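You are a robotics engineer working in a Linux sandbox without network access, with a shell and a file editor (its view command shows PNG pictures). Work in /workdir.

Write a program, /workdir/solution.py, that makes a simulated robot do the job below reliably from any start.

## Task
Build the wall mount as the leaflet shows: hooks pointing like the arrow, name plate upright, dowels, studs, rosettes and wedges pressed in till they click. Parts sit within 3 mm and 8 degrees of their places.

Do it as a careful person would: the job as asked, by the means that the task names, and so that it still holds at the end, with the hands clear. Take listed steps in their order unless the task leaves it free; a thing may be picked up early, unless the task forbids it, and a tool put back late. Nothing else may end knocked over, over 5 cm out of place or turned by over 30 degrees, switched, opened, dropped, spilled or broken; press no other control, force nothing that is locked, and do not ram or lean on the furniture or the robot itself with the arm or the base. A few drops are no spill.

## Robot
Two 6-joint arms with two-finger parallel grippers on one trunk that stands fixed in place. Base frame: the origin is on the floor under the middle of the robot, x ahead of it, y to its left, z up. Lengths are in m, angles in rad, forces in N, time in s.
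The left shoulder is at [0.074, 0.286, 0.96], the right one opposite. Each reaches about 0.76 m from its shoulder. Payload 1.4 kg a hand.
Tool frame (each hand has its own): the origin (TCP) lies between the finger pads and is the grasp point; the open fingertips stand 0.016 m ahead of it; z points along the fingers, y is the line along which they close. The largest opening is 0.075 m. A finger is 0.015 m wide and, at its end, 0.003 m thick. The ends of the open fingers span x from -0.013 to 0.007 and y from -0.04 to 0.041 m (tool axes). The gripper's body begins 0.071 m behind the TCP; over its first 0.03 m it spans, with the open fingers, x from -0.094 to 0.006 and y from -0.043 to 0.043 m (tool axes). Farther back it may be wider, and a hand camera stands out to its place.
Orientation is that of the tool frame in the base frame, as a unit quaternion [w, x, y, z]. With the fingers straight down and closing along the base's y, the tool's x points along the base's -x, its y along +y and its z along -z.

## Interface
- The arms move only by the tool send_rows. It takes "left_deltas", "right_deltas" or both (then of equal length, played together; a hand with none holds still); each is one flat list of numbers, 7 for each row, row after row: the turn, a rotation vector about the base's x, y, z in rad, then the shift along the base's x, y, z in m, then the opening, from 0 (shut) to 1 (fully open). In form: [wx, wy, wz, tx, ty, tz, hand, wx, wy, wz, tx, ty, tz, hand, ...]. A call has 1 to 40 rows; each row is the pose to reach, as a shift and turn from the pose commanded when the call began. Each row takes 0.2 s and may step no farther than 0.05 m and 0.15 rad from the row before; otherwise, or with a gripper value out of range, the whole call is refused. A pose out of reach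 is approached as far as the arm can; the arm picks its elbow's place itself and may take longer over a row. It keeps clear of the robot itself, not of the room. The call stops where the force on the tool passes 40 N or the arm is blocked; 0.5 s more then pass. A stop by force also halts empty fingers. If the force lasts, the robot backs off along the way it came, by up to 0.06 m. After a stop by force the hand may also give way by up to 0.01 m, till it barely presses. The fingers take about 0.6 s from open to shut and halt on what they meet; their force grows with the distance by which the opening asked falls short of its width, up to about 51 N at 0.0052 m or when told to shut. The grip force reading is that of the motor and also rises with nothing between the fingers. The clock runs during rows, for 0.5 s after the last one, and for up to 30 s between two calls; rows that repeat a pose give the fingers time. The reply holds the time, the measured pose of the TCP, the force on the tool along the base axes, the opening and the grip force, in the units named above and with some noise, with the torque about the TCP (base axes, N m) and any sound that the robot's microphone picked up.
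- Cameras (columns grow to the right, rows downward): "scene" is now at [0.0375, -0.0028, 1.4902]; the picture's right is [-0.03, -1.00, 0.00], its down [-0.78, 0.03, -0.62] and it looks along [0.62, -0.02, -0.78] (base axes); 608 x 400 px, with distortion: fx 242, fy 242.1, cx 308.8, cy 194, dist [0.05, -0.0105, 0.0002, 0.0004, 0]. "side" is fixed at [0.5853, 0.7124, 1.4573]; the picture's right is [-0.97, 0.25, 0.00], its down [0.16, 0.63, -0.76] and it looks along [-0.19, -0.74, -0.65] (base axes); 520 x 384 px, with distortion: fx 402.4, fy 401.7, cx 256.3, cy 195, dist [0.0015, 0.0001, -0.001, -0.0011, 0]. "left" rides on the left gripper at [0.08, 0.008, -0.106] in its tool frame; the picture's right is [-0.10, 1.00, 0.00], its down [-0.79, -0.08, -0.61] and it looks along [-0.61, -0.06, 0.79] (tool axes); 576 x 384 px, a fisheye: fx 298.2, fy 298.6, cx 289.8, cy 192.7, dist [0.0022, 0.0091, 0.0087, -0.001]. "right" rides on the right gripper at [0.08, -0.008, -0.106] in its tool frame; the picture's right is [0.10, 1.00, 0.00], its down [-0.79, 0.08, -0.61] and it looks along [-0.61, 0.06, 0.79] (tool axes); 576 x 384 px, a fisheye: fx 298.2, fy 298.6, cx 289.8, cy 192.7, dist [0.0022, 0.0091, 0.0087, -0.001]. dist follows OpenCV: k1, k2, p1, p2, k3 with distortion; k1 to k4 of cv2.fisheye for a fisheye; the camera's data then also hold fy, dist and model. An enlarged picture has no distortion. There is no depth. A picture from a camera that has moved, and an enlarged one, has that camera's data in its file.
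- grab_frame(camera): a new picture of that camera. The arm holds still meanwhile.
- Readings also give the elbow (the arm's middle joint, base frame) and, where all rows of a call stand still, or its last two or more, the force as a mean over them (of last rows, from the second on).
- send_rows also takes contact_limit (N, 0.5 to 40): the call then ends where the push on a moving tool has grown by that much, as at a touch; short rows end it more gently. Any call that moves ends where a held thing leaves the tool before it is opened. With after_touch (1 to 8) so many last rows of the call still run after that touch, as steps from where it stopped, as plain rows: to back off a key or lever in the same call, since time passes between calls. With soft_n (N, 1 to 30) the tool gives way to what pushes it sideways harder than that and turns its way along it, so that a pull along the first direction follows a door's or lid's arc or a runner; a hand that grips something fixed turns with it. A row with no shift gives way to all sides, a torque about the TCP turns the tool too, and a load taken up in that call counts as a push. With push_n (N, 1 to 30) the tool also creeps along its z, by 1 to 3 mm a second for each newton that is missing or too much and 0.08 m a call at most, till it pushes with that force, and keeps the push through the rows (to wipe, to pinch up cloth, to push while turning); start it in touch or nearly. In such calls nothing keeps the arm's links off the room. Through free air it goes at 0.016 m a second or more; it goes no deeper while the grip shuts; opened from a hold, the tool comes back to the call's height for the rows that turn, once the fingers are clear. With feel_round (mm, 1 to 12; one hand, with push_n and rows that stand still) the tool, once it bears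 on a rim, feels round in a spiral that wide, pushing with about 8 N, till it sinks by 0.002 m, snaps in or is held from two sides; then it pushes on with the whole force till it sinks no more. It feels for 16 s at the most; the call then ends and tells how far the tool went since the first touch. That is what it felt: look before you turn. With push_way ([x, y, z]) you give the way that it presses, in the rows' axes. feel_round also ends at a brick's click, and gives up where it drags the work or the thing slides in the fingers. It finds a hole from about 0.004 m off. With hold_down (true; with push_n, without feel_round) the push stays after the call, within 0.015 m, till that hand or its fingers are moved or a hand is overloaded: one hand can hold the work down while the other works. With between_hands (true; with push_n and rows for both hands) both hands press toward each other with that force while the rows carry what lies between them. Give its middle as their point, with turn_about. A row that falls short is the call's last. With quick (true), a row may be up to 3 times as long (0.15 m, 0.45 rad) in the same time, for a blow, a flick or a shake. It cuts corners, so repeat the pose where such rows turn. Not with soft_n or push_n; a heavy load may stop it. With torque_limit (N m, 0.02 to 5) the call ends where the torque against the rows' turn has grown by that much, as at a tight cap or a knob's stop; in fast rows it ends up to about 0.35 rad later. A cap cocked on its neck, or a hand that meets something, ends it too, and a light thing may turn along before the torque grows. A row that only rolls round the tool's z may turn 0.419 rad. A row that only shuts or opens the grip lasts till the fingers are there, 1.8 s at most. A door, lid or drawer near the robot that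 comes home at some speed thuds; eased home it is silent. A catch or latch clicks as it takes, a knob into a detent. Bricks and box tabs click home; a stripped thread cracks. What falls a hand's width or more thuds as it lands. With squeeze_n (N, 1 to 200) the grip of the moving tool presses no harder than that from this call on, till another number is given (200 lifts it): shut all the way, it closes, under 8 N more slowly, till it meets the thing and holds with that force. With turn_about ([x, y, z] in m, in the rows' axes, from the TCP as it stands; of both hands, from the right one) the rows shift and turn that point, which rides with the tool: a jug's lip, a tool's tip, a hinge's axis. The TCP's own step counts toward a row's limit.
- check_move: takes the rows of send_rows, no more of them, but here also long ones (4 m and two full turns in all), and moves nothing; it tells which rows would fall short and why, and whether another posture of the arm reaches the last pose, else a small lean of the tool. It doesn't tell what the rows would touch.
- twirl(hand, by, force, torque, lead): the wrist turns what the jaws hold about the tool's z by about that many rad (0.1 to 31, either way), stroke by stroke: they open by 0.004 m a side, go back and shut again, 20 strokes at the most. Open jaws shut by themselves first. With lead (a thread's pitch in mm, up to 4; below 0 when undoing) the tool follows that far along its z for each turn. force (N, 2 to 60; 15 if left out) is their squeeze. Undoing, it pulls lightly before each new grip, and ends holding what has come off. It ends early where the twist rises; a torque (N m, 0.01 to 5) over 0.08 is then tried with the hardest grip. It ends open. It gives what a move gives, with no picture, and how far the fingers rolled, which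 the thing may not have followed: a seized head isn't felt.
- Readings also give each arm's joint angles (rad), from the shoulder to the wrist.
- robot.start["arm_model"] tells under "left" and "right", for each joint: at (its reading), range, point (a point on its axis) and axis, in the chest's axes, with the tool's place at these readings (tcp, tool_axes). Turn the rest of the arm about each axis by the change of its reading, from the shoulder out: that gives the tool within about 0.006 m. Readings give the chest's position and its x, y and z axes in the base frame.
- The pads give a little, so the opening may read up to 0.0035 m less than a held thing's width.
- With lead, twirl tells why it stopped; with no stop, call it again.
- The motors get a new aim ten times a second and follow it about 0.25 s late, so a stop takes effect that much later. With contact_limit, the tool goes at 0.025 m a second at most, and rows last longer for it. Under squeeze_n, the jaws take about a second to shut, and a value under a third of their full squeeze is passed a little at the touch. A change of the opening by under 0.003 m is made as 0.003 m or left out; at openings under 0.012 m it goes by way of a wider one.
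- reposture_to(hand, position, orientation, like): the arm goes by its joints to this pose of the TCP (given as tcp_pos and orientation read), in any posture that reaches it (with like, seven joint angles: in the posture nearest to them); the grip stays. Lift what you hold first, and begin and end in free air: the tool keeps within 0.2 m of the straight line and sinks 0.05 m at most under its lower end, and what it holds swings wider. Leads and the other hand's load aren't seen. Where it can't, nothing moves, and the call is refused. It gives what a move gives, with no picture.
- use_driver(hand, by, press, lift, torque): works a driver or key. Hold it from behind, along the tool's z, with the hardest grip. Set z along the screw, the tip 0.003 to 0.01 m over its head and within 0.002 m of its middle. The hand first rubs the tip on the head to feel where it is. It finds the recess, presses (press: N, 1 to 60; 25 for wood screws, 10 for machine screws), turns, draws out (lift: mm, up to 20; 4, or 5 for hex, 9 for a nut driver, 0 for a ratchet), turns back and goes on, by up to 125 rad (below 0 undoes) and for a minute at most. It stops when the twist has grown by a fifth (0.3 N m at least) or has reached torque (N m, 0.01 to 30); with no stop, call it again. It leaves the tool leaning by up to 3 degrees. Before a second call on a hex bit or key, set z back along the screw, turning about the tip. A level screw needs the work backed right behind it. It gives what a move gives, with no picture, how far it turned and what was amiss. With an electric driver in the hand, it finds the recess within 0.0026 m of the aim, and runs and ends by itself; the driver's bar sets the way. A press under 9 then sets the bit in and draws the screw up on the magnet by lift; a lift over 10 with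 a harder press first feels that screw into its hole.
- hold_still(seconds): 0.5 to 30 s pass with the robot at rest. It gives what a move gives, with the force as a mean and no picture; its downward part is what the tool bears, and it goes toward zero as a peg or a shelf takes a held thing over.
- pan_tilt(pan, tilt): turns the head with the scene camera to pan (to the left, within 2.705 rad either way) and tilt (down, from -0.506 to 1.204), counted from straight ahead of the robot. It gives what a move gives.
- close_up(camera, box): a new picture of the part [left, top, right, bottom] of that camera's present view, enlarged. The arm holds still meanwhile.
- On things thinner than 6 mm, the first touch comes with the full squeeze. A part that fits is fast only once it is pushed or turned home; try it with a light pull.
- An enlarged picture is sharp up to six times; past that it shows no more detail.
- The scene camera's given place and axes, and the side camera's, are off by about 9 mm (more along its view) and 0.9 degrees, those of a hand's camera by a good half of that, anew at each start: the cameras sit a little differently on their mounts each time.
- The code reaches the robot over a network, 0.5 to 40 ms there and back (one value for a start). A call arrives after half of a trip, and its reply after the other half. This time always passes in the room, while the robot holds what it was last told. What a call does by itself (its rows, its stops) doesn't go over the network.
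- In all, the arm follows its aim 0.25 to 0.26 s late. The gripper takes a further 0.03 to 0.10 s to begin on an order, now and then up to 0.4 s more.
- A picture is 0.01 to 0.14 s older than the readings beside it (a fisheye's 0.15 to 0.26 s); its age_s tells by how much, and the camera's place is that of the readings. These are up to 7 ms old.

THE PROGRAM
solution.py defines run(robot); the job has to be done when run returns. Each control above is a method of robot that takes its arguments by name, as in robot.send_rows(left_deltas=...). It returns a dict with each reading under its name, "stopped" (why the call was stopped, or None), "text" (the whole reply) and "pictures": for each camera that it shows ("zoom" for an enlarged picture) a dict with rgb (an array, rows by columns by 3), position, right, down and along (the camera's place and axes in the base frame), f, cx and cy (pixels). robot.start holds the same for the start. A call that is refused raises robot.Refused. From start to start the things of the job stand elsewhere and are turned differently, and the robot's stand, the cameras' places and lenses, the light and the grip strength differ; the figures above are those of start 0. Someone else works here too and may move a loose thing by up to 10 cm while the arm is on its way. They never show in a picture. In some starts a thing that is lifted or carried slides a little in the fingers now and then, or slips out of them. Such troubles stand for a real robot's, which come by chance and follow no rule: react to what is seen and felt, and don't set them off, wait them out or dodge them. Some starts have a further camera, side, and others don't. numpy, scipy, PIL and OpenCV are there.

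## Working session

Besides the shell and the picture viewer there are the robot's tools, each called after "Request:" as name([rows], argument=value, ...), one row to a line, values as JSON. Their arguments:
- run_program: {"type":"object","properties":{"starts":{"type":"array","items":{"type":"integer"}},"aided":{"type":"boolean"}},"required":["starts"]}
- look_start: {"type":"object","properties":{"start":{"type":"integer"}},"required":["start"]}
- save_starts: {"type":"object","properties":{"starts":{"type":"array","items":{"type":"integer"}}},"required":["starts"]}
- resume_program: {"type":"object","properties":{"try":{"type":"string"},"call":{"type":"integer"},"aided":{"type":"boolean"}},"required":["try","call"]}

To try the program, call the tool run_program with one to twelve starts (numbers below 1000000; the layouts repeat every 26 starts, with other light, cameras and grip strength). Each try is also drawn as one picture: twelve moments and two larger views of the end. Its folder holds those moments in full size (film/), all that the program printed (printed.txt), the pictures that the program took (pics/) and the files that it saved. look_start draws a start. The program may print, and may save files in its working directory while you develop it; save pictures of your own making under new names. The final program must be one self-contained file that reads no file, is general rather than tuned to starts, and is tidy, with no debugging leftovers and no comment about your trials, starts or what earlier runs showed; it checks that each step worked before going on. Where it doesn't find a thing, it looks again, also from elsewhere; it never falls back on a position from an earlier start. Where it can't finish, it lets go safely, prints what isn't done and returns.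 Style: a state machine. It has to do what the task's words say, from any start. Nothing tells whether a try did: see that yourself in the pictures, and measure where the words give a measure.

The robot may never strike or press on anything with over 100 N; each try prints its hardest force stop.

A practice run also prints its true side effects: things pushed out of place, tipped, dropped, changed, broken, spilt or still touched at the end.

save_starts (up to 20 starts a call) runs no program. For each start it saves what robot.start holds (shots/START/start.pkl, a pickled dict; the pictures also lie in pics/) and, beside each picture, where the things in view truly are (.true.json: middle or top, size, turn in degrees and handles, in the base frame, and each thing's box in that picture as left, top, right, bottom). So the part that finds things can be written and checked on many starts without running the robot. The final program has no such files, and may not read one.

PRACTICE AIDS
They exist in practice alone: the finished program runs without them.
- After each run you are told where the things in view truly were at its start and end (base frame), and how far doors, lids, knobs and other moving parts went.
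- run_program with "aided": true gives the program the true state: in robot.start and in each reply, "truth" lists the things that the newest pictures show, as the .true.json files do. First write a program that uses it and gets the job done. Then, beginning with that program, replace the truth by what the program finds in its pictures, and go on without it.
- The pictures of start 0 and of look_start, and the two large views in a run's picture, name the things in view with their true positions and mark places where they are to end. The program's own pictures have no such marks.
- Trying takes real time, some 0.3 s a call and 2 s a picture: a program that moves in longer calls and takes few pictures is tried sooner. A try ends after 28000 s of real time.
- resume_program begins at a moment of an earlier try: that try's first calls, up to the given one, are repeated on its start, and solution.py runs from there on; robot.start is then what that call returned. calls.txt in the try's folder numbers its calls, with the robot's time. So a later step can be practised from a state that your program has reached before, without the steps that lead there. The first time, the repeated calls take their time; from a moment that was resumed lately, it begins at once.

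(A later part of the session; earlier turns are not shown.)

```bash
cd /workdir && cat src/62_holding.py; cat src/20_shapes.py
```

```text
# ---------------------------------------------------------------- parts seen from near

# The reaches of a fit to a close-up, from round to round.
FINE = (2 * MM, 1 * MM, 0.5 * MM, 0.35 * MM)
# The support of its edges with which a part is surely there, and with which it may be where it is expected.
SURE, FAIR = 0.53, 0.35
FIRM_GROUND = BARE_TRAY.grown(-2)


def likely_moves_of(part):
    """How far a part that stands by itself is likely to be from where it was seen."""
    if part.place:
        return likely_moves(1 * MM, 2 * MM, 2 * DEG, 2 * DEG)
    level = any(abs(part.pose[2, :3] @ rest.pose[2, :3]) > 0.995 for rest in part.kind.rests[:2])
    spins = is_round(part.kind) and abs(part.pose[2, 2]) > 0.97
    return likely_moves(2 * MM, (0.3 if level else 1.5) * MM, (1 if level else 4) * DEG, 1e-4 if spins else 5 * DEG)


def rival_poses(part, open_places):
    """Other poses in which a part may be that doesn't show well where it was seen, each with a toll on its support."""
    def part_way_in(place):
        return [(0.03, shifted(place.pose, EZ * up)) for up in np.arange(0, place.travel + MM, 3 * MM)]

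    T, place = part.pose, part.place
    if place and place.clicks:
        return part_way_in(place)
    near, far = drum(0, 0, 4 * MM, [0])[::4], drum(0, 0, 9 * MM, [0])[::2]
    rivals = [(0.05, shifted(T, by)) for by in (*near, *far)]
    rivals += [(0.05, nudged(T, np.r_[0, 0, 0, 0, 0, turn * DEG], part.middle)) for turn in (-7, 7)]
    if place:
        return [(-0.1, place.pose)] + rivals * (part.kind is not HOOK)
    rivals += [rival for place in open_places if place.kind is part.kind and apart(place.pose, T)[0] < 0.04
               for rival in part_way_in(place)]
    rivals += [(0.05, seat) for seat in part.kind.seats if apart(seat, T)[0] < 0.04]
    return rivals + [(0.15 if part.seen_closely else 0.06, shifted(U, by))
                     for U in turned_over(part.kind, T) for by in (0, *near)]


def every_way(part, eye, relief):
    """The poses of a part in each of its rests and leans, turned all round, standing where the eye sees its middle."""
    poses = [flat_pose(0, 0, 0, yaw) @ rest.pose for rest in (*part.kind.rests, *part.kind.leans)
             for yaw in np.arange(0, max(rest.period, 0.1) - 0.01, np.pi / 6)]
    poses = [shifted(T, part.middle - apply(T, part.kind.shape.middle)) for T in poses]
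    return [nearest_footing(part.kind, T, eye, relief) for T in poses]


def with_peg(view, guess, others):
    """A rosette's rim looks alike from both sides. If a guess has the dome toward the camera where the view shows
    the peg, the guess for that; else the guess itself."""
    T, moves = guess.pose, likely_moves(2 * MM, 2 * MM, 6 * DEG, 6 * DEG)
    centre, axis = apply(T, EZ * 0.016), T[:3, 2]
    sight = unit(view.eye - centre)
    for other in (-axis, axis - 2 * (axis @ sight) * sight) if axis @ sight > 0.3 else ():
        turn = unit(np.cross(axis, other + T[:3, 0] * 1e-3)) * np.arccos(np.clip(axis @ other, -1, 1))
        U, weights = fit_pose([view], ROSETTE.shape, nudged(T, np.r_[0, 0, 0, turn], centre), moves, others, (3 * MM, *FINE[:3]))
        if weights.mean() > 0.55 and fit_pose([view], PEG, U, moves * 0.01, others, FINE[2:3])[1].mean() > 0.58:
            return Guess(weights.mean(), U)
    return guess


def red_share(view, line):
    """The share of a contour within which the view is red."""
    inside = sample(view.blurred(1.5), view.project((line.points - line.out * MM)[line.contour]))
    return (inside[:, 0] > 1.8 * inside[:, 1]).sum() / max(len(inside), 1)


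def over_seat(kind, T):
    """How far an upright part is over a seat into which it would fall."""
    offsets = [(T - seat)[:3, 3] for seat in kind.seats if T[2, 2] > 0.97]
    return max((z for x, y, z in offsets if np.hypot(x, y) < 4 * MM), default=0)


def fit_at_rest(part, close, others, earlier, open_places=()):
    """The edges' support and the pose of a part that stands by itself, by a close-up and by earlier views."""
    kind, moves = part.kind, likely_moves_of(part)
    relief = BARE_TRAY.plus(others[2:])
    highest = relief.grown(2)
    least = 0.4 * len(kind.shape.seen_from(apply(inverse(part.pose), close.eye)))

    def fit(views, T, freedom, reaches, toll=0.0):
        T, weights = fit_pose(views, kind.shape, T, freedom, others, reaches)
        skin = apply(T, kind.shape.skin)
        afloat = max(highest.clearance(skin), over_seat(kind, T))
        amiss = max(-FIRM_GROUND.clearance(skin) - 1.5 * MM, min(afloat - 2.5 * MM, 2.5 * MM), 0)
        return Guess(weights.sum() / (max(len(weights), least) + 3) - toll - 60 * amiss, T)

    def finish(T, toll):
        T = fit([*earlier, close], T, moves, FINE[1:3]).pose
        if kind.colour == "red":
            toll += 0.6 * max(0.7 - red_share(close, outline(close, kind.shape, T, others)), 0)
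        return fit([close], T, moves * 0.1, FINE[2:3], toll)

    def roam(poses, freedom, toll):
        """The best that comes of these poses when the likeliest are changed at random, by less and less."""
        random = np.random.default_rng(0)
        guesses = [fit([close], T, freedom, (4 * MM, *FINE[1:3])) for T in poses]
        for scale in (1, 1, 0.6, 0.6, 0.3):
            guesses = best_first(guesses)[:4]
            guesses += [fit([close], nudged(T, random.normal(0, scale, 6) @ freedom, apply(T, kind.shape.middle)), freedom,
                            (scale * 2 * MM, FINE[2])) for _, T in guesses for _ in range(6)]
        return finish(best_first(guesses)[0].pose, toll)

    best = finish(fit([close], part.pose, moves, (5 * MM, 2 * MM)).pose, 0)
    if best.score < 0.7 or not part.seen_closely:
        rough = [(fit([close], T, moves, (3 * MM, 1.5 * MM), toll), toll) for toll, T in rival_poses(part, open_places)]
        rough.sort(key=lambda entry: -entry[0].score)
        best = best_first([best] + [finish(guess.pose, toll) for guess, toll in rough[:4]])[0]
        enough = FAIR if part.place and not part.place.clicks else SURE
        if best.score < enough:
            best = best_first([best, roam([best.pose, part.pose], moves, 0.04)])[0]
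        if best.score < enough:
            starts = [best.pose, *(guess.pose for guess, _ in rough[:8])]
            starts += [] if part.place else every_way(part, close.eye, relief.grown(-1))
            found = roam(starts, likely_moves(2 * MM, 2 * MM, 7 * DEG, 7 * DEG), 0.06)
            best = found if found.score > SURE else best
    if kind is ROSETTE and not part.place:
        best = with_peg(close, best, others)
    if kind is PLATE and abs(best.pose[2, 2]) > 0.7 and not earlier:
        T, clear = read_label(close, best.pose)
        log("label", clear, apart(T, best.pose)[1])  # dev
        best = Guess(best.score, T) if clear > 0.08 else best
    return best


def pinched(held, grip):
    """Where a part that lies between open fingers at held comes to lie when they shut on it in about that grip."""
    pad = pose(EZ * 0.01)
    return nudged(inverse(grip), difference(held @ grip @ pad, pad) * (1, 0, 1, 0, 1, 0), pad[:3, 3])


def keeps_still(view, earlier, shape, T, fingers):
    """Whether the grain of a held part shows just where it did in an earlier picture of the hand's camera."""
    scale = view.scale_at(T[:3, 3]) * MM
    inside = cv2.erode(painted(view, *fingers, painted(view, shape, T), 0), None, iterations=int(scale) + 1) > 0
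    pixels = np.stack(np.meshgrid(*map(np.arange, view.size)), -1)
    grains = []
    for light in (view.light, sample(earlier.light, (pixels - view.middle) / view.focal * earlier.focal + earlier.middle)):
        smooth = cv2.GaussianBlur(np.log(light.sum(2) + 0.02), (0, 0), max(scale * 0.7, 1), sigmaY=max(scale / 4, 0.8))
        bends = cv2.Sobel(smooth, cv2.CV_32F, 0, 2)
        grains.append(bends / np.sqrt(cv2.GaussianBlur(bends * bends, (0, 0), scale * 2) + 1e-12) * inside)
    here, *aside = ((grains[0] * np.roll(grains[1], int(by * scale), 0)).sum() / (inside.sum() + 200)
                    for by in (0, *np.outer((0.6, 1, 1.5, 2, 2.5, 3), (1, -1)).ravel()))
    return here > max(max(aside) + 0.04, 0.14)


def fit_in_fingers(view, shape, T, tool, others, still, pressing, margin):
    """The edges' support and the pose of a held part that was last at T. If it seems to have slid along the pads or
    turned between them, that has to fit better by the margin and by a toll; one that keeps still has not slid."""
    x, y, z = tool[:3, :3].T
    across, none = unit(np.cross(y, apply(T, shape.middle) - view.eye)), np.zeros(3)
    moves = np.array([(*across * 1.2 * MM, *none), (*np.cross(y, across) * 0.35 * MM, *none), (*y * 0.7 * MM, *none),
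                      (*none, *y * 0.8 * DEG), (*none, *x * 2 * DEG), (*none, *z * 1 * DEG)])

    def telling(line):
        """How much each point tells of a move between the pads."""
        return 1 - 0.6 * (line.out @ y) ** 2

    def fit(start, freedom, reaches):
        U, _ = fit_pose([view], shape, start, freedom, others, reaches, 0.05 * MM + shape.rounding * 0.3)
        line = outline(view, shape, U, others)
        if len(line.points) < 8:
            return Guess(0.0, start)
        match = EdgeMatch(view, line, max(2.0, 0.8 * MM * view.scale_at(U[:3, 3])))
        weights = match.nearest(np.zeros(len(line.points)), 0.4)[1]
        return Guess(0.3 + telling(line) @ (weights - 0.3) / max(telling(line).sum(), total), U)

    def likeliest(changes, freedom, reaches):
        """The tolls and the guesses that come of the best few of these tolls, shifts and turns."""
        rough = [(toll, fit(nudged(T, np.r_[shift, y * angle * DEG], apply(tool, EZ * 0.01)), freedom, reaches))
                 for toll, shift, angle in changes]
        rough.sort(key=lambda entry: entry[0] - entry[1].score)
        return [(toll, fit(guess.pose, freedom, FINE[2:])) for toll, guess in rough[:4]]

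    total = telling(outline(view, shape, T, others)).sum()
    near = fit(T, moves, FINE)
    if near.score > (0.42 if still else 0.7):
        return near
    slides = (0,) if still else (0, 2, 4, 6, 8, 11) + (-2, -4, -6) * pressing
    down = unit(y * y[2] - EZ) * MM
    found = [(0, near)] + likeliest([(margin + 0.012 * abs(slide) + (0.15 if angle else 0.03), down * slide, angle)
                                     for slide in slides for angle in (0, 4, -4, 9, -9, 15, -15)
                                     if slide * angle == 0 or near.score < 0.4], moves, FINE[:2])
    if not pressing and max(guess.score for _, guess in found) < 0.45:
        found += likeliest([(margin + 0.15, way * 4 * MM, angle) for way in (none, x, -x, z, -z) for angle in range(-40, 41, 8)],
                           likely_moves(2 * MM, 2 * MM, 0.05, 0.05), (4 * MM, *FINE[:2]))
    log("  slid?", slides[1:2], short(difference(near.pose, T)), near.score, *[(short(difference(g.pose, T)), round(float(g.score - t), 2)) for t, g in found[1::4]])  # dev
    return max(found, key=lambda entry: entry[1].score - entry[0])[1]


def fits_mouth(kind, miss, slack):
    """Whether a part that is off by this shift and turn will go into its place."""
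    x, y, _, roll, pitch, yaw = np.abs(miss) / slack
    if is_round(kind):
        return np.hypot(x, y) < 0.72 * MM and max(roll, pitch) < 1.5 * DEG
    along, across, length = {HOOK: (1.5, 0.4, 12), BATTEN: (0.9, 1.0, 79), PLATE: (0.7, 0.7, 31), WEDGE: (0.7, 1.0, 0)}[kind]
    return x < along * MM and y + length * MM * yaw < across * MM and max(roll, pitch) < 1.5 * DEG
# ---------------------------------------------------------------- shapes

class Solid:
    """A convex piece, for lines of sight and for collisions."""

    def __init__(self, corners):
        hull = ConvexHull(corners)
        self.corners = np.asarray(corners)[hull.vertices]
        self.planes = np.unique(hull.equations.round(6), axis=0)
        self.centre = (self.corners.min(0) + self.corners.max(0)) / 2
        self.radius = np.linalg.norm(self.corners - self.centre, axis=1).max()

    def skin(self, spacing):
        """Points that cover the surface."""
        seams, faces = [], []
        for a, b, c in self.corners[ConvexHull(self.corners).simplices]:
            count = int(np.linalg.norm([a - b, b - c, c - a], axis=1).max() / spacing * 2) + 1
            u, v = np.triu_indices(count + 1)
            points = a + np.outer(u / count, b - a) + np.outer(1 - v / count, c - a)
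            seams.append(points[(u == 0) | (v == count) | (u == v)])
            faces.append(points)
        points = np.vstack([self.corners, *seams, *faces])
        return points[np.unique((points / spacing).round(), axis=0, return_index=True)[1]]

    def covers(self, points, inset):
        """Whether any of the points lies over or under this upright piece, that far in from its sides."""
        sides = self.planes[np.abs(self.planes[:, 2]) < 0.5]
        return (points @ sides[:, :3].T + sides[:, 3] < -inset).all(1).any()

    def hides(self, eye, points, grow):
        """Which of the points lie behind this piece, seen from the eye."""
        rays = points - eye
        share = np.clip(rays @ (self.centre - eye) / (rays * rays).sum(1), 0, 1)
        near = np.linalg.norm(eye + share[:, None] * rays - self.centre, axis=1) < self.radius + 2 * max(grow, 0)
        hidden = np.zeros(len(points), bool)
        if near.any():
            outside = self.planes[:, :3] @ eye + self.planes[:, 3] - grow
            rate = rays[near] @ self.planes[:, :3].T
            cut = -outside / np.where(np.abs(rate) < 1e-12, 1e-12, rate)
            enter = np.where(rate < 0, cut, 0).max(1, initial=0)
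            leave = np.where(rate >= 0, cut, 1).min(1, initial=1)
            hidden[near] = enter < leave
        return hidden


class Shape:
    """A rigid thing: convex pieces, the mouths of its holes, points on its edges, and rings of its turned surfaces.

    An edge sample holds its place, its direction, the normals of the two faces that meet there,
    whether it shows only as a contour, and whether the first face is known to be the brighter.
    All edges are rounded with one radius.
    """

    def __init__(self, spacing, rounding=0.0):
        self.spacing, self.rounding = spacing, rounding
        self.solids = []
        self.mouths = []
        self.edges = np.zeros((0, 14))
        self.rings = np.zeros((0, 4))

    def corners(self):
        return np.vstack([solid.corners for solid in self.solids])

    def middle(self):
        return (self.corners.min(0) + self.corners.max(0)) / 2

    def size(self):
        return np.linalg.norm(np.ptp(self.corners, axis=0))

    def skin(self):
        points = np.vstack([solid.skin(self.spacing + MM) for solid in self.solids])
        for mouth in self.mouths:
            points = points[~((points > mouth.min(0)) & (points < mouth.max(0)))[:, :2].all(1)]
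        return np.vstack([points, self.edges[:, :3]]) if self.mouths else points

    def add_edge(self, a, b, first, second, smooth=False, bright=0):
        count = max(1, round(np.linalg.norm(b - a) / self.spacing + 0.01))
        points = a + (np.arange(count)[:, None] + 0.5) / count * (b - a)
        rest = np.r_[unit(b - a), first, second, smooth, bright]
        self.edges = np.vstack([self.edges, np.c_[points, np.tile(rest, (count, 1))]])

    def add_circle(self, centre, radius, first, second, smooth=False, bright=0):
        """A circular edge; the faces' normals are given as (radial, axial)."""
        count = max(12, round(2 * np.pi * radius / self.spacing))
        angle = np.arange(count) * 2 * np.pi / count
        radial = np.c_[np.cos(angle), np.sin(angle), np.zeros(count)]
        ways = [np.cross(EZ, radial), radial * first[0] + EZ * first[1], radial * second[0] + EZ * second[1]]
        self.edges = np.vstack([self.edges, np.column_stack(
            [centre + radial * radius, *ways, np.full(count, smooth), np.full(count, bright)])])

    def add_hole(self, x, y, z, diameter):
        self.add_circle(np.array([x, y, z]), diameter / 2, (0, 1), (-1, 0), bright=1)
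        self.mouths.append(drum(x, y, diameter / 2, [z]))

    def add_slot(self, corners, z):
        self.add_rim(corners, z, bright=0)
        self.mouths.append(np.c_[corners, np.full(len(corners), z)])

    def add_rim(self, corners, z, bright=1):
        """The border of a recess or a mark in a top face; corners run anticlockwise."""
        corners = np.c_[corners, np.full(len(corners), z)]
        for a, b in zip(corners, np.roll(corners, -1, 0)):
            self.add_edge(a, b, EZ, np.cross(EZ, unit(b - a)), bright=bright)

    def add_prism(self, corners, low, high, T=np.eye(4), pieces=None, top_only=False, bright=0):
        """An anticlockwise polygon raised from low to high; pieces lists its convex parts' corners."""
        corners = np.asarray(corners, float)
        top, foot = (apply(T, np.c_[corners, np.full(len(corners), z)]) for z in (high, low))
        up = T[:3, 2]
        sides = np.cross(unit(np.roll(top, -1, 0) - top), up)
        for i, side in enumerate(sides):
            j = (i + 1) % len(corners)
            self.add_edge(top[i], top[j], up, side, bright=bright)
            if not top_only:
                self.add_edge(foot[i], foot[j], -up, side)
                self.add_edge(foot[j], top[j], side, sides[j], smooth=side @ sides[j] > 0.8)
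        for piece in [range(len(corners))] if pieces is None else pieces:
            self.solids.append(Solid(np.vstack([top[list(piece)], foot[list(piece)]])))

    def add_frame(self, outer, inner, height):
        """Four walls between two rectangles."""
        self.add_prism(outer, 0, height, pieces=[], top_only=True, bright=1)
        self.add_rim(inner, height)
        for i in range(4):
            wall = (outer[i - 1], outer[i], inner[i], inner[i - 1])
            self.solids.append(Solid([(x, y, z) for x, y in wall for z in (0, height)]))

    def add_turned(self, profile, rounded=False):
        """A convex turned piece about z, by (radius, z) from the foot up. If rounded, only its ends have creases."""
        profile = np.asarray(profile, float)
        steps = np.diff(profile, axis=0)
        normals = np.vstack([(0, -1), unit(np.c_[steps[:, 1], -steps[:, 0]]), (0, 1)])
        for (radius, z), below, above in zip(profile, normals, normals[1:]):
            if radius > 0:
                self.add_circle(EZ * z, radius, above, below, smooth=rounded and profile[0, 1] < z < profile[-1, 1])
        for start, step, normal in zip(profile, steps, normals[1:]):
            count = max(1, round(np.linalg.norm(step) / self.spacing))
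            places = start + (np.arange(count)[:, None] + 0.5) / count * step
            self.rings = np.vstack([self.rings, np.c_[places, np.tile(normal, (count, 1))]])
        self.solids.append(Solid(np.vstack([drum(0, 0, radius, [z]) for radius, z in profile])))

    def hides(self, eye, points, grow):
        hidden = np.zeros(len(points), bool)
        for solid in self.solids:
            hidden |= solid.hides(eye, points, grow)
        return hidden

    def seen_from(self, eye):
        """The edges and contours that face the eye: places, outward directions, contour flags, brightness hints."""
        points, along, first, second = (self.edges[:, k:k + 3] for k in (0, 3, 6, 9))
        rays = unit(eye - points)
        a, b = (first * rays).sum(1), (second * rays).sum(1)
        contour = a * b < 0
        shown = contour | ((self.edges[:, 12] == 0) & (a > 0) & (b > 0))
        shown &= np.abs((along * rays).sum(1)) < 0.95
        out = unit(np.cross(along, rays))
        away = np.where((contour & (self.edges[:, 13] == 0))[:, None], first + second, second - first * 1e-3)
        away = np.where(self.edges[:, 13:] != 0, second - (second * rays).sum(1, keepdims=True) * rays, away)
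        out *= np.where((out * away).sum(1) < 0, -1, 1)[:, None]
        if self.rounding:
            inward = (first + second) / (1 + (first * second).sum(1, keepdims=True))
            points = points + self.rounding * (np.where(contour[:, None], out, unit(inward)) - inward)
        found = [np.c_[points, out, contour, self.edges[:, 13]][shown]]
        radius, z, radial, axial = self.rings.T
        cosine = (radial * radius + axial * (z - eye[2])) / (radial * np.hypot(eye[0], eye[1]) + 1e-12)
        has = np.abs(cosine) < 1
        for side in (-1, 1):
            angle = np.arctan2(eye[1], eye[0]) + side * np.arccos(cosine[has])
            way = np.c_[np.cos(angle), np.sin(angle), np.zeros(len(angle))]
            found.append(np.c_[way * radius[has, None] + EZ * z[has, None],
                               way * radial[has, None] + EZ * axial[has, None],
                               np.ones(len(angle)), np.zeros(len(angle))])
        found = np.vstack(found)
        return found[~self.hides(eye, found[:, :3], -0.15 * MM - self.rounding / 2)]


def rectangle(x, y, length, width):
    return np.array([(-1, -1), (1, -1), (1, 1), (-1, 1)]) * (length / 2, width / 2) + (x, y)


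def box_corners(x, y, z):
    return np.array(list(itertools.product(x, y, z)), float)


def drum(x, y, radius, heights):
    angles = np.arange(16) * np.pi / 8
    return np.array([(x + radius * np.cos(a), y + radius * np.sin(a), z) for a in angles for z in heights])
```

```bash
cd /workdir && sed -n 1,330p src/70_job.py
```

```text
# ---------------------------------------------------------------- the job

State = enum.Enum("State", "PREPARE SURVEY CALIBRATE PLAN SEARCH EXAMINE APPROACH GRASP CARRY ALIGN DRAW ENTER PUSH "
                           "RELEASE CHECK PRESS SHOVE RECOVER FINISH")
# Tool poses of the left hand from which its camera sees the tray: place, yaw and tilt in degrees.
CALIBRATION_POSES = [((-0.1, 0.1, 0.17), 0, 35), ((-0.08, 0.12, 0.15), -80, 10), ((-0.12, 0, 0.16), -30, 20),
                     ((-0.1, 0.25, 0.15), 60, 15), ((-0.05, 0.3, 0.14), 0, 30)]
SEARCH_POSES = [((-0.02, 0.1, 0.2), 0, 0), ((0, 0.36, 0.2), 0, 0), ((0.1, 0.3, 0.2), 0, 15),
                ((-0.1, 0.2, 0.2), -80, 0), ((-0.1, 0.45, 0.2), 60, 0)]
# How far along the line of sight, where the camera is least sure, a part is aimed off at each try to enter.
ENTRY_OFFSETS = np.array([0, 0, 0, -0.8, 0.8, -1.6, 1.6]) * MM
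# How far behind its middle, away from the hook, a wedge is pressed at each try.
WEDGE_OFFSETS = np.array([3.2, 2.2, 4.2, 1.5, 3.2, 2.2]) * MM
MOST_SETBACKS = 60


class Job:
    """The state machine. Each state is a method that returns the next state; whatever goes wrong leads to RECOVER."""

    def __init__(self, robot):
        self.rig = Rig(robot)
        self.bench = None
        self.arm = self.part = self.transfer = self.target = self.held = self.in_hand = self.intended = None
        self.drifts = []
        self.setbacks = 0.0
        self.tries = Counter()

    def run(self):
        state = State.PREPARE
        state = resumed(self, state)  # dev
        while state:
            log("==", state.name, self.part and self.part.kind.name, "%.0f s, cpu %.0f, %d MB" % (time.time() - STARTED, time.process_time(), __import__("resource").getrusage(0).ru_maxrss / 1000))  # dev
            checkpoint(self, state)  # dev
            try:
                state = getattr(self, state.name.lower())()
            except Exception as trouble:
                self.note(f"{state.name.lower()}: {trouble}")
                if not isinstance(trouble, Trouble): log("CRASH", __import__("traceback").format_exc())  # dev
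                state = None if state is State.FINISH else State.RECOVER if self.bench else State.FINISH
            if state and self.setbacks > MOST_SETBACKS + (0 if self.held is None else 5):
                state = State.FINISH

    def note(self, setback):
        print(setback)
        self.setbacks += 1

    # ------------------------------------------------------------ looking

    def look(self, pressing=False):
        held = [] if self.held is None else [(self.part.kind.shape, self.held)]
        return self.rig.look(self.arm, self.bench.things(self.part if held else None), held, pressing)

    def fingers_in(self, view):
        """The gripper's shape and pose in a view of the hand's camera."""
        return gripper_shape(round(self.arm.gap / MM)), view.pose @ inverse(self.arm.mount)

    def hiding(self, view, part):
        """What may hide a part in a view of the hand's camera: the fingers, the tray, and other parts."""
        near = [other for other in self.bench.parts if other is not part
                and np.linalg.norm(other.middle - view.eye) < np.linalg.norm(part.middle - view.eye) + 0.1]
        return [self.fingers_in(view), (TRAY, np.eye(4)), *shapes_of(near)]

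    def shows(self, view, part):
        return share_shown(view, part.kind.shape, part.pose, self.hiding(view, part)) > 0.35

    def refit(self, part, wide, earlier=()):
        """Finds a part that stands by itself anew in a view of the hand's camera. Returns whether it is there."""
        close, others = self.rig.look_closely(self.arm, wide, part), self.hiding(wide, part)
        support, T = fit_at_rest(part, close, others, earlier, self.bench.open_places())
        log("refit", part.kind.name, short(difference(T, part.pose)), support, "at", (T[:3, 3] / MM).round(1))  # dev
        snap("refit", close, [(part.kind.shape, T)], others=others)  # dev
        if support < (FAIR if earlier or part.place or part.kind is HOOK
                      else max(SURE - 0.06 * self.bench.doubted(part.kind), FAIR)):
            return False
        if part.place and T[2, 3] < part.place.pose[2, 3]:
            sight = wide.eye - part.middle
            T = shifted(T, sight * (part.place.pose - T)[2, 3] / max(sight[2], 0.04))
        part.pose, part.seen_closely, part.doubtful = T, True, False
        return True

    def look_at_held(self, pressing=False):
        """Finds the part in the fingers anew, unless other parts hide it, and sets its pose. Returns the wide view."""
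        if abs(self.held_width() - self.transfer.width) > 3 * MM:
            raise Trouble(f"the fingers are {self.arm.gap / MM:.1f} mm apart, which is not the part's width")
        view, part = self.look(pressing), self.part
        shape, tool, others = part.kind.shape, self.fingers_in(view)[1], self.hiding(view, part)
        part.pose = tool @ self.held
        shown = share_shown(view, shape, part.pose, others) / (share_shown(view, shape, part.pose, others[:2]) + 0.01)
        if shown < 0.48:
            log("held hidden", shown, "at", (part.pose[:3, 3] / MM).round(1))  # dev
            return view
        close, others[0] = self.rig.look_closely(self.arm, view, part), (gripper_shape(round(self.arm.gap / MM) + 0.8), tool)
        still = self.in_hand and keeps_still(close, self.in_hand, shape, part.pose, others[0])
        support, T = fit_in_fingers(close, shape, part.pose, tool, others, still, pressing, 0.3 * (1 - shown))
        self.in_hand = close
        log("held", short(difference(inverse(tool) @ T, self.held)), support, shown, "still" if still else "moved", "at", (T[:3, 3] / MM).round(1), "axis", (T[:2, 2] / DEG).round(1))  # dev
        snap("held", close, [(part.kind.shape, T)], others=others)  # dev
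        if support > 0.35:
            part.pose, self.held = T, inverse(tool) @ T
        elif not pressing:
            raise Trouble(f"the {part.kind.name} does not show in the fingers as it should")
        return view

    def held_width(self):
        return self.arm.gap + 1.5 * MM

    def look_from(self, arm, place, yaw, tilt):
        """Takes the arm to a pose that is given for the left hand. Returns its camera's view, or None."""
        self.take(arm)
        T = tool_pose(np.multiply(place, (1, arm.side, 1)), yaw * DEG * arm.side, tilt * DEG)
        self.rig.travel(arm, arm.within_reach(T), self.bench.relief(), FULL_GAP)
        if not arm.mount_known:
            self.rig.find_fingers(arm)
        return self.look() if arm.mount_known else None

    def take_stock(self, view, around, reach, hints=()):
        """Takes stock of the parts within that distance of a point, by a view of the hand's camera."""
        flat = mosaic([view], *(around[:2, None] + (-reach, reach)), grain=0.5 * MM)
        self.bench.take_stock(flat, [self.fingers_in(view)], hints)

    def look_around(self, view):
        """Looks for the part in the rest of this view, since it is not where it was taken to be."""
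        part, bench = self.part, self.bench
        self.note(f"The {part.kind.name} is not where it was taken to be.")
        bench.parts.remove(part)
        bench.doubts.append(part)
        bench.failures.append(self.arm.tool)
        missing = bench.missing(part.kind)
        self.take_stock(view, part.middle, 0.16, [part.middle])
        return State.PLAN if bench.missing(part.kind) < missing else State.SURVEY

    def check_guides(self, view):
        """Makes sure that the parts through and along which the held one is to go are in their places."""
        for guide in self.bench.guides_of(self.target.place):
            if self.shows(view, guide):
                T, weights = fit_pose([view], guide.kind.shape, guide.pose, likely_moves(1 * MM, 1e-5, 1e-4, 1 * DEG),
                                      self.hiding(view, guide), (4 * MM, 2 * MM, 0.8 * MM))
                log("guide", guide.kind.name, short(difference(T, guide.place.pose)), len(weights), weights.mean())  # dev
                if weights.mean() > 0.25:
                    guide.pose = guide.pose if guide.kind is HOOK else T
                elif not self.tries[guide, self.target.place]:
                    self.tries[guide, self.target.place] += 1
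                    raise Trouble(f"the {guide.kind.name} does not show in its place")

    # ------------------------------------------------------------ moving

    def take(self, arm):
        """Makes this the working arm, with the other one out of its way."""
        self.arm = arm
        for other in self.rig.arms:
            if other is not arm:
                self.rig.park(other, self.bench.relief)

    def plate_is_off(self):
        """Whether the held part is a stud for which the plate's hole lies too far beside the board's."""
        place = self.target.place
        return (self.part.kind is STUD and np.linalg.norm(self.bench.play_at(place)[:2]) > 1.3 * MM
                and self.tries["draw", place] < 5)

    def goal(self):
        """The pose in which the held part is to be let go; a stud has to pass both the plate and the board."""
        play = self.bench.play_at(self.target.place)
        if self.part.kind is STUD and not self.plate_is_off():
            play = np.clip(0.3 * play, -0.4 * MM, 0.4 * MM)
        return nudged(self.target.pose, play)

    def over_mouth(self, height):
        """The held part's pose at that height over the one in which it begins to enter."""
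        goal, place = self.goal(), self.target.place
        if place:
            return shifted(goal, place.mouth(height)[:3, 3] - self.target.pose[:3, 3])
        depth = -self.bench.relief(self.part).grown(2).clearance(apply(goal, self.part.kind.shape.skin))
        return shifted(goal, EZ * (max(depth, 0) + height))

    def allowance(self, view):
        """How far to aim beside the mouth: against the drift of tries that were blocked, and toward the wrist, from
        under which the tool swings away when a peg touches the rim."""
        part = self.part
        swing = 0.004 * ((self.arm.tool @ WRIST)[:3] - part.middle) * is_round(part.kind)
        guess = unit((part.middle - view.eye) * (1, 1, 0)) * ENTRY_OFFSETS[len(self.drifts)]
        return (guess - 0.8 * np.mean(self.drifts or [-swing / 0.8], axis=0)) * (1, 1, 0)

    def choose_release(self, places):
        """Plans anew where to let go of the part as it now lies in the fingers."""
        target = plan_release(self.transfer, self.held, places, self.bench.surroundings(self.part))
        if target is None:
            raise Trouble(f"there is no room to put the {self.part.kind.name} down as it is held")
        self.target = target
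        self.setbacks += 0.25
        log("release at", self.target.pose[:3, 3] / MM, lean(self.target.tool), bool(self.target.place))  # dev
        return State.CARRY

    def press_down(self, tool, clicks):
        for force in (17, 24, 30) if clicks else (2,):
            self.rig.bear(self.arm, tool, force)
            if self.rig.clicked:
                break

    def let_go(self, play):
        """Opens the fingers and draws them back from the part."""
        self.held = None
        self.rig.glide(self.arm, self.arm.tool @ pose(-EZ * self.transfer.retreat), wait=2,
                       opening=min((self.transfer.width + 2 * play) / FULL_GAP, 1.0))

    def set_down(self):
        """Lowers what the hand holds till it meets something, and lets it go."""
        arm = self.arm
        room = self.bench.relief(self.part).clearance(apply(arm.tool, hand_points(arm.gap)))
        self.rig.glide(arm, shifted(arm.aim, -EZ * max(room - 2 * MM, 0)), stride=3 * MM, contact_limit=8)
        self.let_go(4 * MM)

    def hover(self, arm, down, height):
        """Brings the shut fingers to that height over a pose in which they touch a part, steering by the camera."""
        self.take(arm)
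        self.intended, goal = down, shifted(down, EZ * height)
        self.rig.travel(arm, arm.raised(goal, goal[2, 3] + 0.025), self.bench.relief(), 0.0)
        self.rig.clicked = False
        self.look()
        back = arm.run_up(goal, self.bench.relief().grown(2), hand_points(0.0))
        for share in (0.8, 0.5, 0.5, 0.5):
            if self.rig.creep(arm, goal, back, contact_limit=15):
                raise Trouble(f"the fingers met something above the {self.part.kind.name}")
            self.look()
            arm.make_up(goal, share)
            log("miss", short(difference(arm.tool, goal)))  # dev
            if np.linalg.norm((arm.tool - goal)[:2, 3]) < 0.9 * MM:
                break

    def after_push(self):
        """A click tells that the part is home; without one, it takes a look."""
        if not (self.part.place.clicks and self.rig.clicked):
            return State.CHECK
        self.part.pose, self.part.home = self.part.place.pose, True
        log("placed", self.part.kind.name, "clicked")  # dev
        return State.SURVEY

    # ------------------------------------------------------------ states

    def prepare(self):
        """Finds the tray and the leaflet with the head camera."""
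        if self.bench is None:
            for arm in self.rig.arms:
                self.rig.follow(arm, [arm.parked])
        for pan, tilt in ((0.0, 1.0), (0.1, 0.9), (-0.1, 1.1)):
            self.rig.call("pan_tilt", pan=pan, tilt=tilt)
            if self.rig.find_tray():
                self.bench = Bench(self.rig.arms, find_leaflet(self.rig.head), self.bench and self.bench.parts)
                return State.SURVEY
        raise Trouble("the tray is not to be seen")

    def survey(self):
        """Takes stock of the parts with the head camera."""
        self.part = self.intended = None
        self.take(None)
        view = self.rig.overview()
        if view is None:
            self.note("The tray is not where it was seen.")
            return State.PREPARE
        self.bench.take_stock(view)
        return State.PLAN if all(arm.calibrated for arm in self.rig.arms) else State.CALIBRATE

    def calibrate(self):
        """Learns how each arm's readings err, from views of the tray."""
        for arm in self.rig.arms:
            for lookout in CALIBRATION_POSES * 2:
                if not arm.calibrated:
                    self.look_from(arm, *lookout)
            if not arm.calibrated:
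                raise Trouble(f"the {arm.hand} hand's camera does not find the tray or the fingers")
        self.bench.ground = self.bench.fixed_things(self.rig.arms)
        return State.PLAN

    def plan(self):
        """Chooses the part to be dealt with next, and what to do with it."""
        bench, places = self.bench, self.bench.open_places()
        self.transfer = None
        while self.rig.pops:
            bench.loosen_near(self.rig.pops.pop())
        self.part = next((part for part in bench.parts if part.doubtful), None)
        if self.part:
            return State.EXAMINE
        bench.settle()
        self.part = next((part for part in bench.parts if part.place and not part.home), None)
        if self.part:
            return State.PRESS
        if places and give_up(self, places[0].kind): return State.PLAN  # dev
        if not places:
            return State.FINISH
        kind = places[0].kind
        parts = (bench.strays() if self.tries["shove", kind] < 4 else []) or bench.loose(kind)
        if not parts:
            return State.SEARCH
        self.transfer = bench.next_transfer(parts, places, self.rig.arms)
        if self.transfer and try_shove(self): return State.SHOVE  # dev
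        if self.transfer is None:
            self.part = min(parts, key=lambda part: part.seen_closely)
            return State.SHOVE if self.part.seen_closely else State.EXAMINE
        self.part, self.target = self.transfer.part, self.transfer.target
        self.part.pose = self.transfer.source.pose
        self.setbacks += 0 if self.target.place else 0.25 if self.transfer.cost < 9 else 1
        log("plan", self.transfer.arm.hand, self.transfer.cost, "width", self.transfer.width / MM, *[(lean(s.tool), s.play / MM, (s.pose[:3, 3] / MM).round(1)) for s in (self.transfer.source, self.target)], "grip", (inverse(self.part.pose) @ self.transfer.source.tool)[:3, 3] / MM)  # dev
        return State.APPROACH

    def search(self):
        """Looks for a missing part with a hand's camera, from another pose each time."""
        kind = self.bench.open_places()[0].kind
        sweep, turn = divmod(self.tries["search", kind], len(SEARCH_POSES))
        self.tries["search", kind] += 1
        if sweep == 4:
            self.note(f"No loose {kind.name} is to be seen.")
            return State.FINISH
        view = self.look_from(self.rig.arms[sweep % 2], *SEARCH_POSES[turn])
        self.take_stock(view, self.arm.tool[:3, 3], 0.25)
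        return State.SURVEY if turn == len(SEARCH_POSES) - 1 else State.PLAN

    def examine(self):
        """Takes a hand's camera to where it sees the part well."""
        self.tries["examine", self.part] += 1
        self.setbacks += 0.25
        found = plan_look(self.part, self.rig.arms, self.bench.surroundings())
        if found is None or self.tries["examine", self.part] > 8:
            self.part.seen_closely, self.part.doubtful = True, False
            return State.PLAN
        arm, self.intended = found
        log("examine", arm.hand, lean(self.intended), self.intended[:3, 3] / MM)  # dev
        self.take(arm)
        self.rig.travel(arm, self.intended, self.bench.relief(), FULL_GAP)
        return State.CHECK

    def approach(self):
```

```bash
cd /workdir && sed -n 330,600p src/70_job.py; cat src/65_bench.py
```

```text
    def approach(self):
        """Comes down to the part in two steps, and finds it anew at each."""
        arm, part, source = self.transfer.arm, self.part, self.transfer.source
        self.take(arm)
        self.intended = source.tool
        behind = inverse(source.pose) @ source.tool @ pose(-EZ * self.transfer.retreat)
        T = part.pose @ behind
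        self.rig.travel(arm, arm.raised(T, T[2, 3] + 0.05), self.bench.relief(), self.transfer.width + 2 * source.play)
        view = self.look()
        if not self.shows(view, part):
            if not part.seen_closely:
                return State.EXAMINE
        elif not self.refit(part, view):
            return self.look_around(view)
        if self.bench.place_taken_by(part):
            return State.CHECK
        far, turn = apart(part.pose, source.pose)
        if far > 4 * MM or turn > 8 * DEG:
            self.setbacks += 0.25
            return State.PLAN
        T = part.pose
        if self.rig.glide(arm, T @ behind, contact_limit=20) and self.rig.creep(arm, T @ behind, contact_limit=15):
            raise Trouble("the hand met something above the part")
        near = self.look()
        if self.shows(near, part) and not self.refit(part, near, [view]):
            return self.look_around(near)
        if apart(part.pose, T)[0] > 4 * MM:
            raise Trouble(f"the {part.kind.name} has moved")
        return State.GRASP

    def grasp(self):
        """Brings the fingers round the part, shuts them, and keeps a picture of how it lies between them."""
        arm, part = self.arm, self.part
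        grip = inverse(self.transfer.source.pose) @ self.transfer.source.tool
        goal = part.pose @ grip
        for attempt in range(3):
            if self.rig.creep(arm, goal, -goal[:3, 2] * 7 * MM if attempt else None, contact_limit=15):
                raise Trouble(f"the fingers met something beside the {part.kind.name}")
            view = self.look()
            miss = apart(arm.tool, goal)[0]
            log("miss", short(difference(arm.tool, goal)))  # dev
            if miss < 1.4 * MM:
                break
            arm.make_up(goal, 0.7)
        if miss > 3 * MM:
            raise Trouble(f"the fingers stay {miss / MM:.0f} mm short of their place on the {part.kind.name}")
        self.rig.set_gap(arm, 0)
        if abs(self.held_width() - self.transfer.width) > 3 * MM:
            self.let_go(self.transfer.source.play)
            part.doubtful = True
            raise Trouble(f"the fingers did not shut on the {part.kind.name} as planned")
        self.held, self.in_hand = pinched(inverse(arm.tool) @ part.pose, grip), self.rig.look_closely(arm, view, part)
        snap("grasp", self.in_hand, [(part.kind.shape, arm.tool @ self.held)], others=self.hiding(view, part))  # dev
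        self.tries["recover"] = 0
        return State.CARRY

    def carry(self):
        """Takes the part over its target, high enough for the camera to see it past the other parts."""
        arm, relief, skin = self.arm, self.bench.relief(self.part), self.part.kind.shape.skin
        poses = shifted(self.over_mouth(14 * MM), np.outer(np.arange(4) * 15 * MM, EZ))
        tools = poses @ inverse(self.held)
        sights = [relief.openness(tool[None, :3] @ CAMERA, apply(T, skin[::7]))[0] for T, tool in zip(poses, tools)]
        best = (np.minimum(sights, 0.85) - (arm.margin(tools) < 0.05)).argmax()
        self.intended = self.target.tool
        DROP[0] = self.part.kind.name  # dev
        self.rig.travel(arm, tools[best], relief, load=apply(self.held, skin[::len(skin) // 300 + 1]),
                        leaving=[arm.raised(arm.tool, arm.tool[2, 3] + 0.022)])
        self.drifts = []
        return State.ALIGN

    def align(self):
        """Brings the part down to just over its mouth, steering by the camera."""
        arm, part, place = self.arm, self.part, self.target.place
        height = (1.2 if place and not place.travel else 3) * MM
        relief, aimed = self.bench.relief(part).grown(2), None
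        for attempt in range(8):
            view = self.look_at_held()
            far, turn = apart(self.target.pose @ inverse(self.held), self.target.tool)
            if far > 3.5 * MM or turn > 4 * DEG:
                return self.choose_release(self.bench.open_places() if place else [])
            if place and attempt < 2:
                self.check_guides(view)
            goal = shifted(self.over_mouth(height), self.allowance(view))
            miss = difference(part.pose, goal)
            log("miss", short(miss))  # dev
            if attempt and fits_mouth(part.kind, miss, (0.85 + 0.15 * attempt) * (1 if place else 2)):
                arm.lag, self.rig.clicked = difference(arm.aim, arm.tool), False
                return State.DRAW if self.plate_is_off() else State.ENTER
            if attempt:
                arm.make_up(aimed, 0.8 if attempt == 1 else 0.5)
            aimed = goal @ inverse(self.held)
            if not attempt:
                back = arm.run_up(aimed, relief, np.vstack([hand_points(arm.gap), apply(self.held, part.kind.shape.skin)]))
            if self.rig.creep(arm, aimed, back, contact_limit=12):
                raise Trouble(f"the hand or the {part.kind.name} met something on the way down")
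        raise Trouble(f"the {part.kind.name} stays {np.linalg.norm(miss[:2]) / MM:.1f} mm off its aim")

    def draw(self):
        """Dips a stud into the plate's hole, and draws that over the hole in the board."""
        arm, place = self.arm, self.target.place
        self.tries["draw", place] += 1
        off = self.bench.play_at(place)[:3]
        dipped = shifted(arm.aim, EZ * (BOARD + 3 * MM - self.part.pose[2, 3]))
        drawn = shifted(dipped, -off - unit(off) * 0.4 * MM * self.tries["draw", place])
        log("draw", off / MM)  # dev
        self.rig.glide(arm, dipped, drawn, stride=1 * MM, contact_limit=12)
        self.rig.glide(arm, shifted(arm.aim, EZ * 0.02), stride=3 * MM)
        return State.ALIGN

    def enter(self):
        """Lowers the part gently as far as it goes without a push, and looks whether it went in."""
        arm, part, place, start = self.arm, self.part, self.target.place, self.part.pose
        rim = place.last_rim if place else self.over_mouth(0)[2, 3]
        low = max(self.goal()[2, 3], place.pose[2, 3] + 4 * MM if place and place.clicks else -1)
        if place and not place.travel and start[2, 3] < rim + 2.5 * MM:
            return State.RELEASE
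        if rim - low < 3 * MM:
            return State.PUSH
        self.rig.glide(arm, shifted(arm.aim, EZ * (low - MM - start[2, 3])), stride=1.5 * MM, contact_limit=12)
        self.look_at_held(pressing=True)
        if part.pose[2, 3] < rim - 2.2 * MM:
            return State.RELEASE if place and self.goal()[2, 3] > max(place.pose[2, 3] + MM, part.pose[2, 3] - 3 * MM) else State.PUSH
        log("BLOCKED")  # dev
        self.rig.glide(arm, shifted(arm.tool, EZ * (self.over_mouth(10 * MM) - part.pose)[2, 3]), stride=3 * MM)
        self.drifts.append(np.clip((part.pose - start)[:3, 3], -MM, MM))
        if len(self.drifts) == len(ENTRY_OFFSETS):
            raise Trouble(f"the {part.kind.name} does not go in")
        return State.ALIGN

    def push(self):
        """Takes the part all the way down, harder each time until it clicks."""
        part, place, goal = self.part, self.target.place, self.goal()
        clicks, before = place and place.clicks and goal[2, 3] < place.pose[2, 3] + MM, part.pose[2, 3]
        self.press_down(goal @ inverse(self.held), clicks)
        if not (clicks and self.rig.clicked):
            self.look_at_held(pressing=True)
            if place and not place.clicks and min(before, part.pose[2, 3]) > goal[2, 3] + 3 * MM:
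                raise Trouble(f"the {part.kind.name} stops short")
        return State.RELEASE

    def release(self):
        """Lets the part go. One that has gone in without a click is still to be pressed."""
        part, place = self.part, self.target.place
        self.let_go(self.target.play)
        if part.kind is PLATE: FAKE[0] = False  # dev
        if place:
            part.place, part.pose, self.tries["press", place] = place, place.holding(part.pose), 0
            return State.PRESS if place.clicks and not self.rig.clicked else self.after_push()
        fall = self.bench.relief(part).clearance(apply(self.target.pose, part.kind.shape.skin))
        part.pose = nudged(shifted(self.target.pose, -EZ * fall * (fall > 3 * MM)),
                           difference(part.pose, self.target.pose) * (1, 1, 0, 0, 0, 1))
        return State.CHECK

    def check(self):
        """Looks how the part has come to rest. One that seems to have left its place is looked at from elsewhere too."""
        part, bench, untouched = self.part, self.bench, self.part.doubtful
        view = self.look()
        if not self.shows(view, part):
            bench.failures.append(self.arm.tool)
            return State.EXAMINE
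        seen = self.refit(part, view)
        place = part.place or bench.place_taken_by(part)
        if seen and place and bench.stands_in(part, place):
            log("off by", short(difference(place.nearest(part.pose), place.pose)))  # dev
            part.place, part.pose = place, place.holding(part.pose)
            down = part.pose[2, 3] < place.pose[2, 3] + 1.5 * MM
            part.home = down and (not place.clicks or self.tries["press", place] >= 4)
            log("placed", part.kind.name, short(difference(part.pose, place.pose)), "home", part.home)  # dev
        elif part.place and self.tries["doubt", part] < 2 - seen:
            self.tries["doubt", part] += 1
            bench.failures.append(self.arm.tool)
            return State.EXAMINE
        elif not seen:
            return self.look_around(view)
        elif place:
            self.note(f"The {part.kind.name} is off its place.")
            part.place, part.home = None, False
        self.tries["doubt", part] = self.tries["examine", part] = 0
        return State.PLAN if untouched or part.place and not part.home else State.SURVEY

    def press(self):
        """Presses a part home with the shut fingers; a wedge with their flat side toward its hook."""
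        part, place = self.part, self.part.place
        self.tries["press", place] += 1
        proud, found = max(part.pose[2, 3] - place.pose[2, 3], 0), None
        top = apply(part.pose, EZ * part.kind.shape.corners[:, 2].max()) - EZ * proud
        if self.tries["press", place] <= len(WEDGE_OFFSETS):
            arms, surroundings = self.rig.arms, self.bench.surroundings(part)
            found = (plan_touch(top - EX * WEDGE_OFFSETS[self.tries["press", place] - 1], arms, surroundings, yaws=(-90, 90))
                     if part.kind is WEDGE else plan_touch(top, arms, surroundings))
        if found is None:
            self.note(f"The {part.kind.name} cannot be pressed home.")
            return State.FINISH
        arm, down = found
        log("press", arm.hand, lean(down), down[:3, 3] / MM)  # dev
        self.hover(arm, down, proud + 3 * MM)
        self.press_down(down, True)
        self.rig.glide(arm, shifted(down, EZ * (proud + 0.03)))
        return self.after_push()

    def shove(self):
        """Moves a part that no hand can take as it lies, with the shut fingers."""
        part, kind = self.part, self.bench.open_places()[0].kind
        self.note(f"No hand can take the {part.kind.name} as it lies.")
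        self.tries["shove", kind] += 1
        found = plan_shove(part, self.rig.arms, self.bench.surroundings(part))
        if self.tries["shove", kind] > 12:
            return State.FINISH
        if found is None:
            part.seen_closely = False
            return State.SURVEY
        arm, down, stroke, force = found
        log("shove", arm.hand, lean(down), down[:3, 3] / MM, stroke / MM, force, "from", part.middle / MM)  # dev
        self.hover(arm, down, part.skin[:, 2].max() + 3 * MM - apply(down, EZ * TIP)[2])
        self.rig.bear(arm, down, force, stroke)
        self.rig.glide(arm, shifted(arm.tool, EZ * 0.03 - unit(stroke) * 5 * MM))
        self.bench.failures.append(down)
        part.pose, part.seen_closely, part.doubtful = shifted(part.pose, stroke - unit(stroke) * 4 * MM), False, True
        return State.SURVEY

    def recover(self):
        """Finds a safe way to be rid of what the hand holds, and goes back to looking."""
        arm, part = self.arm, self.part
        if self.intended is not None:
            self.bench.failures.append(self.intended)
            self.intended = None
        if self.held is None:
            return State.SURVEY
        self.tries["recover"] += 1
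        for guide in self.bench.guides_of(self.target.place) if self.target.place else ():
            guide.doubtful = True
        self.rig.set_gap(arm, 0)
        if arm.gap < 2 * MM:
            print(f"The {part.kind.name} has left the fingers.")
            self.held, part.pose, part.seen_closely = None, self.transfer.source.pose, False
            self.bench.failures.append(self.transfer.source.tool)
            return State.SURVEY
        self.transfer = self.transfer._replace(width=self.held_width())
        if self.tries["recover"] < 3:
            return self.choose_release([])
        self.set_down()
        part.pose, part.seen_closely = self.transfer.source.pose, False
        return State.SURVEY

    def finish(self):
        """Tells what is left undone, and takes the hands away."""
        parts = self.bench.parts if self.bench else []
        left = Counter(place.kind.name for place in PLACES if not any(p.place is place and p.home for p in parts))
        inspect(self)  # dev
        print("Not done: " + ", ".join(f"{count} x {name}" for name, count in left.items()) if left else "Done.")
        if self.held is not None:
            self.set_down()
        if self.bench:
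            self.take(None)
        return None


def run(robot):
    Job(robot).run()
# ---------------------------------------------------------------- the things on the table

class Bench:
    """What is known about the table and the parts on it."""
    FINDING_ORDER = (BATTEN, HOOK, PLATE, WEDGE, ROSETTE, STUD, DOWEL)

    def __init__(self, arms, leaflet, parts=None):
        self.leaflet = [(LEAFLET, leaflet)]
        self.ground = self.fixed_things(arms)
        self.parts, self.failures, self.doubts = parts or [], [], []
        self.latest, self.calm, self.count_when_calm = None, None, 0

    def fixed_things(self, arms):
        """The relief of the tray, the leaflet, the wall and the robot's platform."""
        ground = BARE_TRAY.plus(self.leaflet)
        tops = [apply(arms[0].base, box_corners((-0.2, 0.172), (-0.44, 0.44), [0.876])), *(arm.platform for arm in arms)]
        for top in sorted(tops, key=lambda top: top[0, 2]):
            ground.fill(top, top[0, 2])
        ground.fill(box_corners((-1, 1), (-1, WALL), [0]), 1)
        return ground

    def things(self, without=None):
        return shapes_of(part for part in self.parts if part is not without)

    def relief(self, without=None):
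        return self.ground.plus(self.things(without))

    def surroundings(self, without=None):
        return Surroundings(self.relief(without), self.failures)

    def loose(self, kind=None):
        return [part for part in self.parts if part.place is None and kind in (None, part.kind)]

    def strays(self):
        """The loose parts that lie on the board."""
        return [part for part in self.loose() if TRAY.solids[1].covers(part.skin, 3 * MM)]

    def missing(self, kind):
        return kind.count - sum(part.kind is kind for part in self.parts)

    def doubted(self, kind):
        return sum(part.kind is kind for part in self.doubts)

    def open_places(self):
        """The empty places of the first step that has any."""
        taken = [part.place for part in self.parts]
        return next(filter(None, ([place for place in stage if place not in taken] for stage in STAGES)), [])

    def stands_in(self, part, place):
        """Whether a part is in a place. Once later parts pin it there, it is not to be taken out for being askew."""
        pinned = any(other.place and place in other.place.guides for other in self.parts)
        return place.kind is part.kind and place.takes(part.pose, 3 if pinned else 1)

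    def place_taken_by(self, part):
        """The empty place in which a loose part stands already, or None."""
        return next((place for place in self.open_places() if self.stands_in(part, place)), None)

    def take_stock(self, view, covers=(), hints=()):
        """Checks the loose parts against a view straight down, and looks for those that are missing.

        A view without covers is the head camera's, and is compared with the calm one. Without hints, what is
        missing is put down where it is likeliest, as a doubtful part.
        """
        finder = Finder(view, [part for part in self.parts if part.place], [*self.leaflet, *covers], self.doubts,
                        None if covers else self.calm, self.open_places())
        for part in sorted(self.loose(), key=lambda part: np.linalg.norm(part.middle - view.eye)):
            merit = finder.confirm(part)
            unchanged = not covers and part.seen_closely and finder.unchanged(part)
            if merit is None or merit > 0.3 or unchanged or covers and part.seen_closely:
                finder.accept(part)
            if merit is None or merit < 0.5: log("confirm", part.kind.name, part.middle / MM, merit, unchanged)  # dev
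        self.parts = finder.parts
        known = len(self.parts)
        for sure in (True,) if hints else (True, False):
            for kind in filter(self.missing, self.FINDING_ORDER):
                least = 0.45 if sure else min(0.1 + 0.05 * self.doubted(kind), 0.4)
                finder.find(kind, self.missing(kind), least, hints)
        for part in self.parts[known:]:
            part.doubtful = bool(part.merit < 0.5 or self.calm is not None and not covers or self.place_taken_by(part))
        if not covers:
            self.latest = finder.evidence.light
        for part in self.parts[known:]: log("found", part.kind.name, part.merit, (part.middle / MM).round(1), part.pose[:3, 2].round(2), yaw_of(part.pose) / DEG)  # dev
        if len(self.parts) != known or known < 19: snap("stock", view, self.things(), 1)  # dev

    def settle(self):
        """Takes the head camera's latest view as the calm one, unless parts have gone missing."""
        if len(self.parts) >= self.count_when_calm:
            self.calm, self.count_when_calm = self.latest, len(self.parts)

    def loosen_near(self, spot):
        """Takes note that the push fit nearest to this spot has been heard to come out."""
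        fits = [part for part in self.parts if part.place and part.place.clicks]
        for part in sorted(fits, key=lambda part: np.linalg.norm(part.middle - spot))[:1]:
            part.home, part.doubtful = False, True

    def guides_of(self, place):
        """The parts through and along which a part goes into this place."""
        return [part for guide in place.guides for part in self.parts if part.place is guide]

    def play_at(self, place):
        """The shift and turn by which a place goes along with its guide."""
        for guide in self.guides_of(place) if place else ():
            return difference(guide.pose @ inverse(guide.place.pose) @ place.pose, place.pose) * (1, 1, 0, 0, 0, 1)
        return np.zeros(6)

    def next_transfer(self, parts, places, arms):
        """The best next move of one of these parts toward the places, or off the board if it is of another kind."""
        best = None
        for most, enough in ((1, 2.3), (4, 3.9)):
            for part in parts:
                transfer = plan_transfer(part, places if part.kind is places[0].kind else [], arms,
                                         self.surroundings(part), most)
                if transfer and (best is None or transfer.cost < best.cost):
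                    best = transfer
                if best and best.cost < enough:
                    return best
            if best and best.cost < 3.9:
                break
        return best
```

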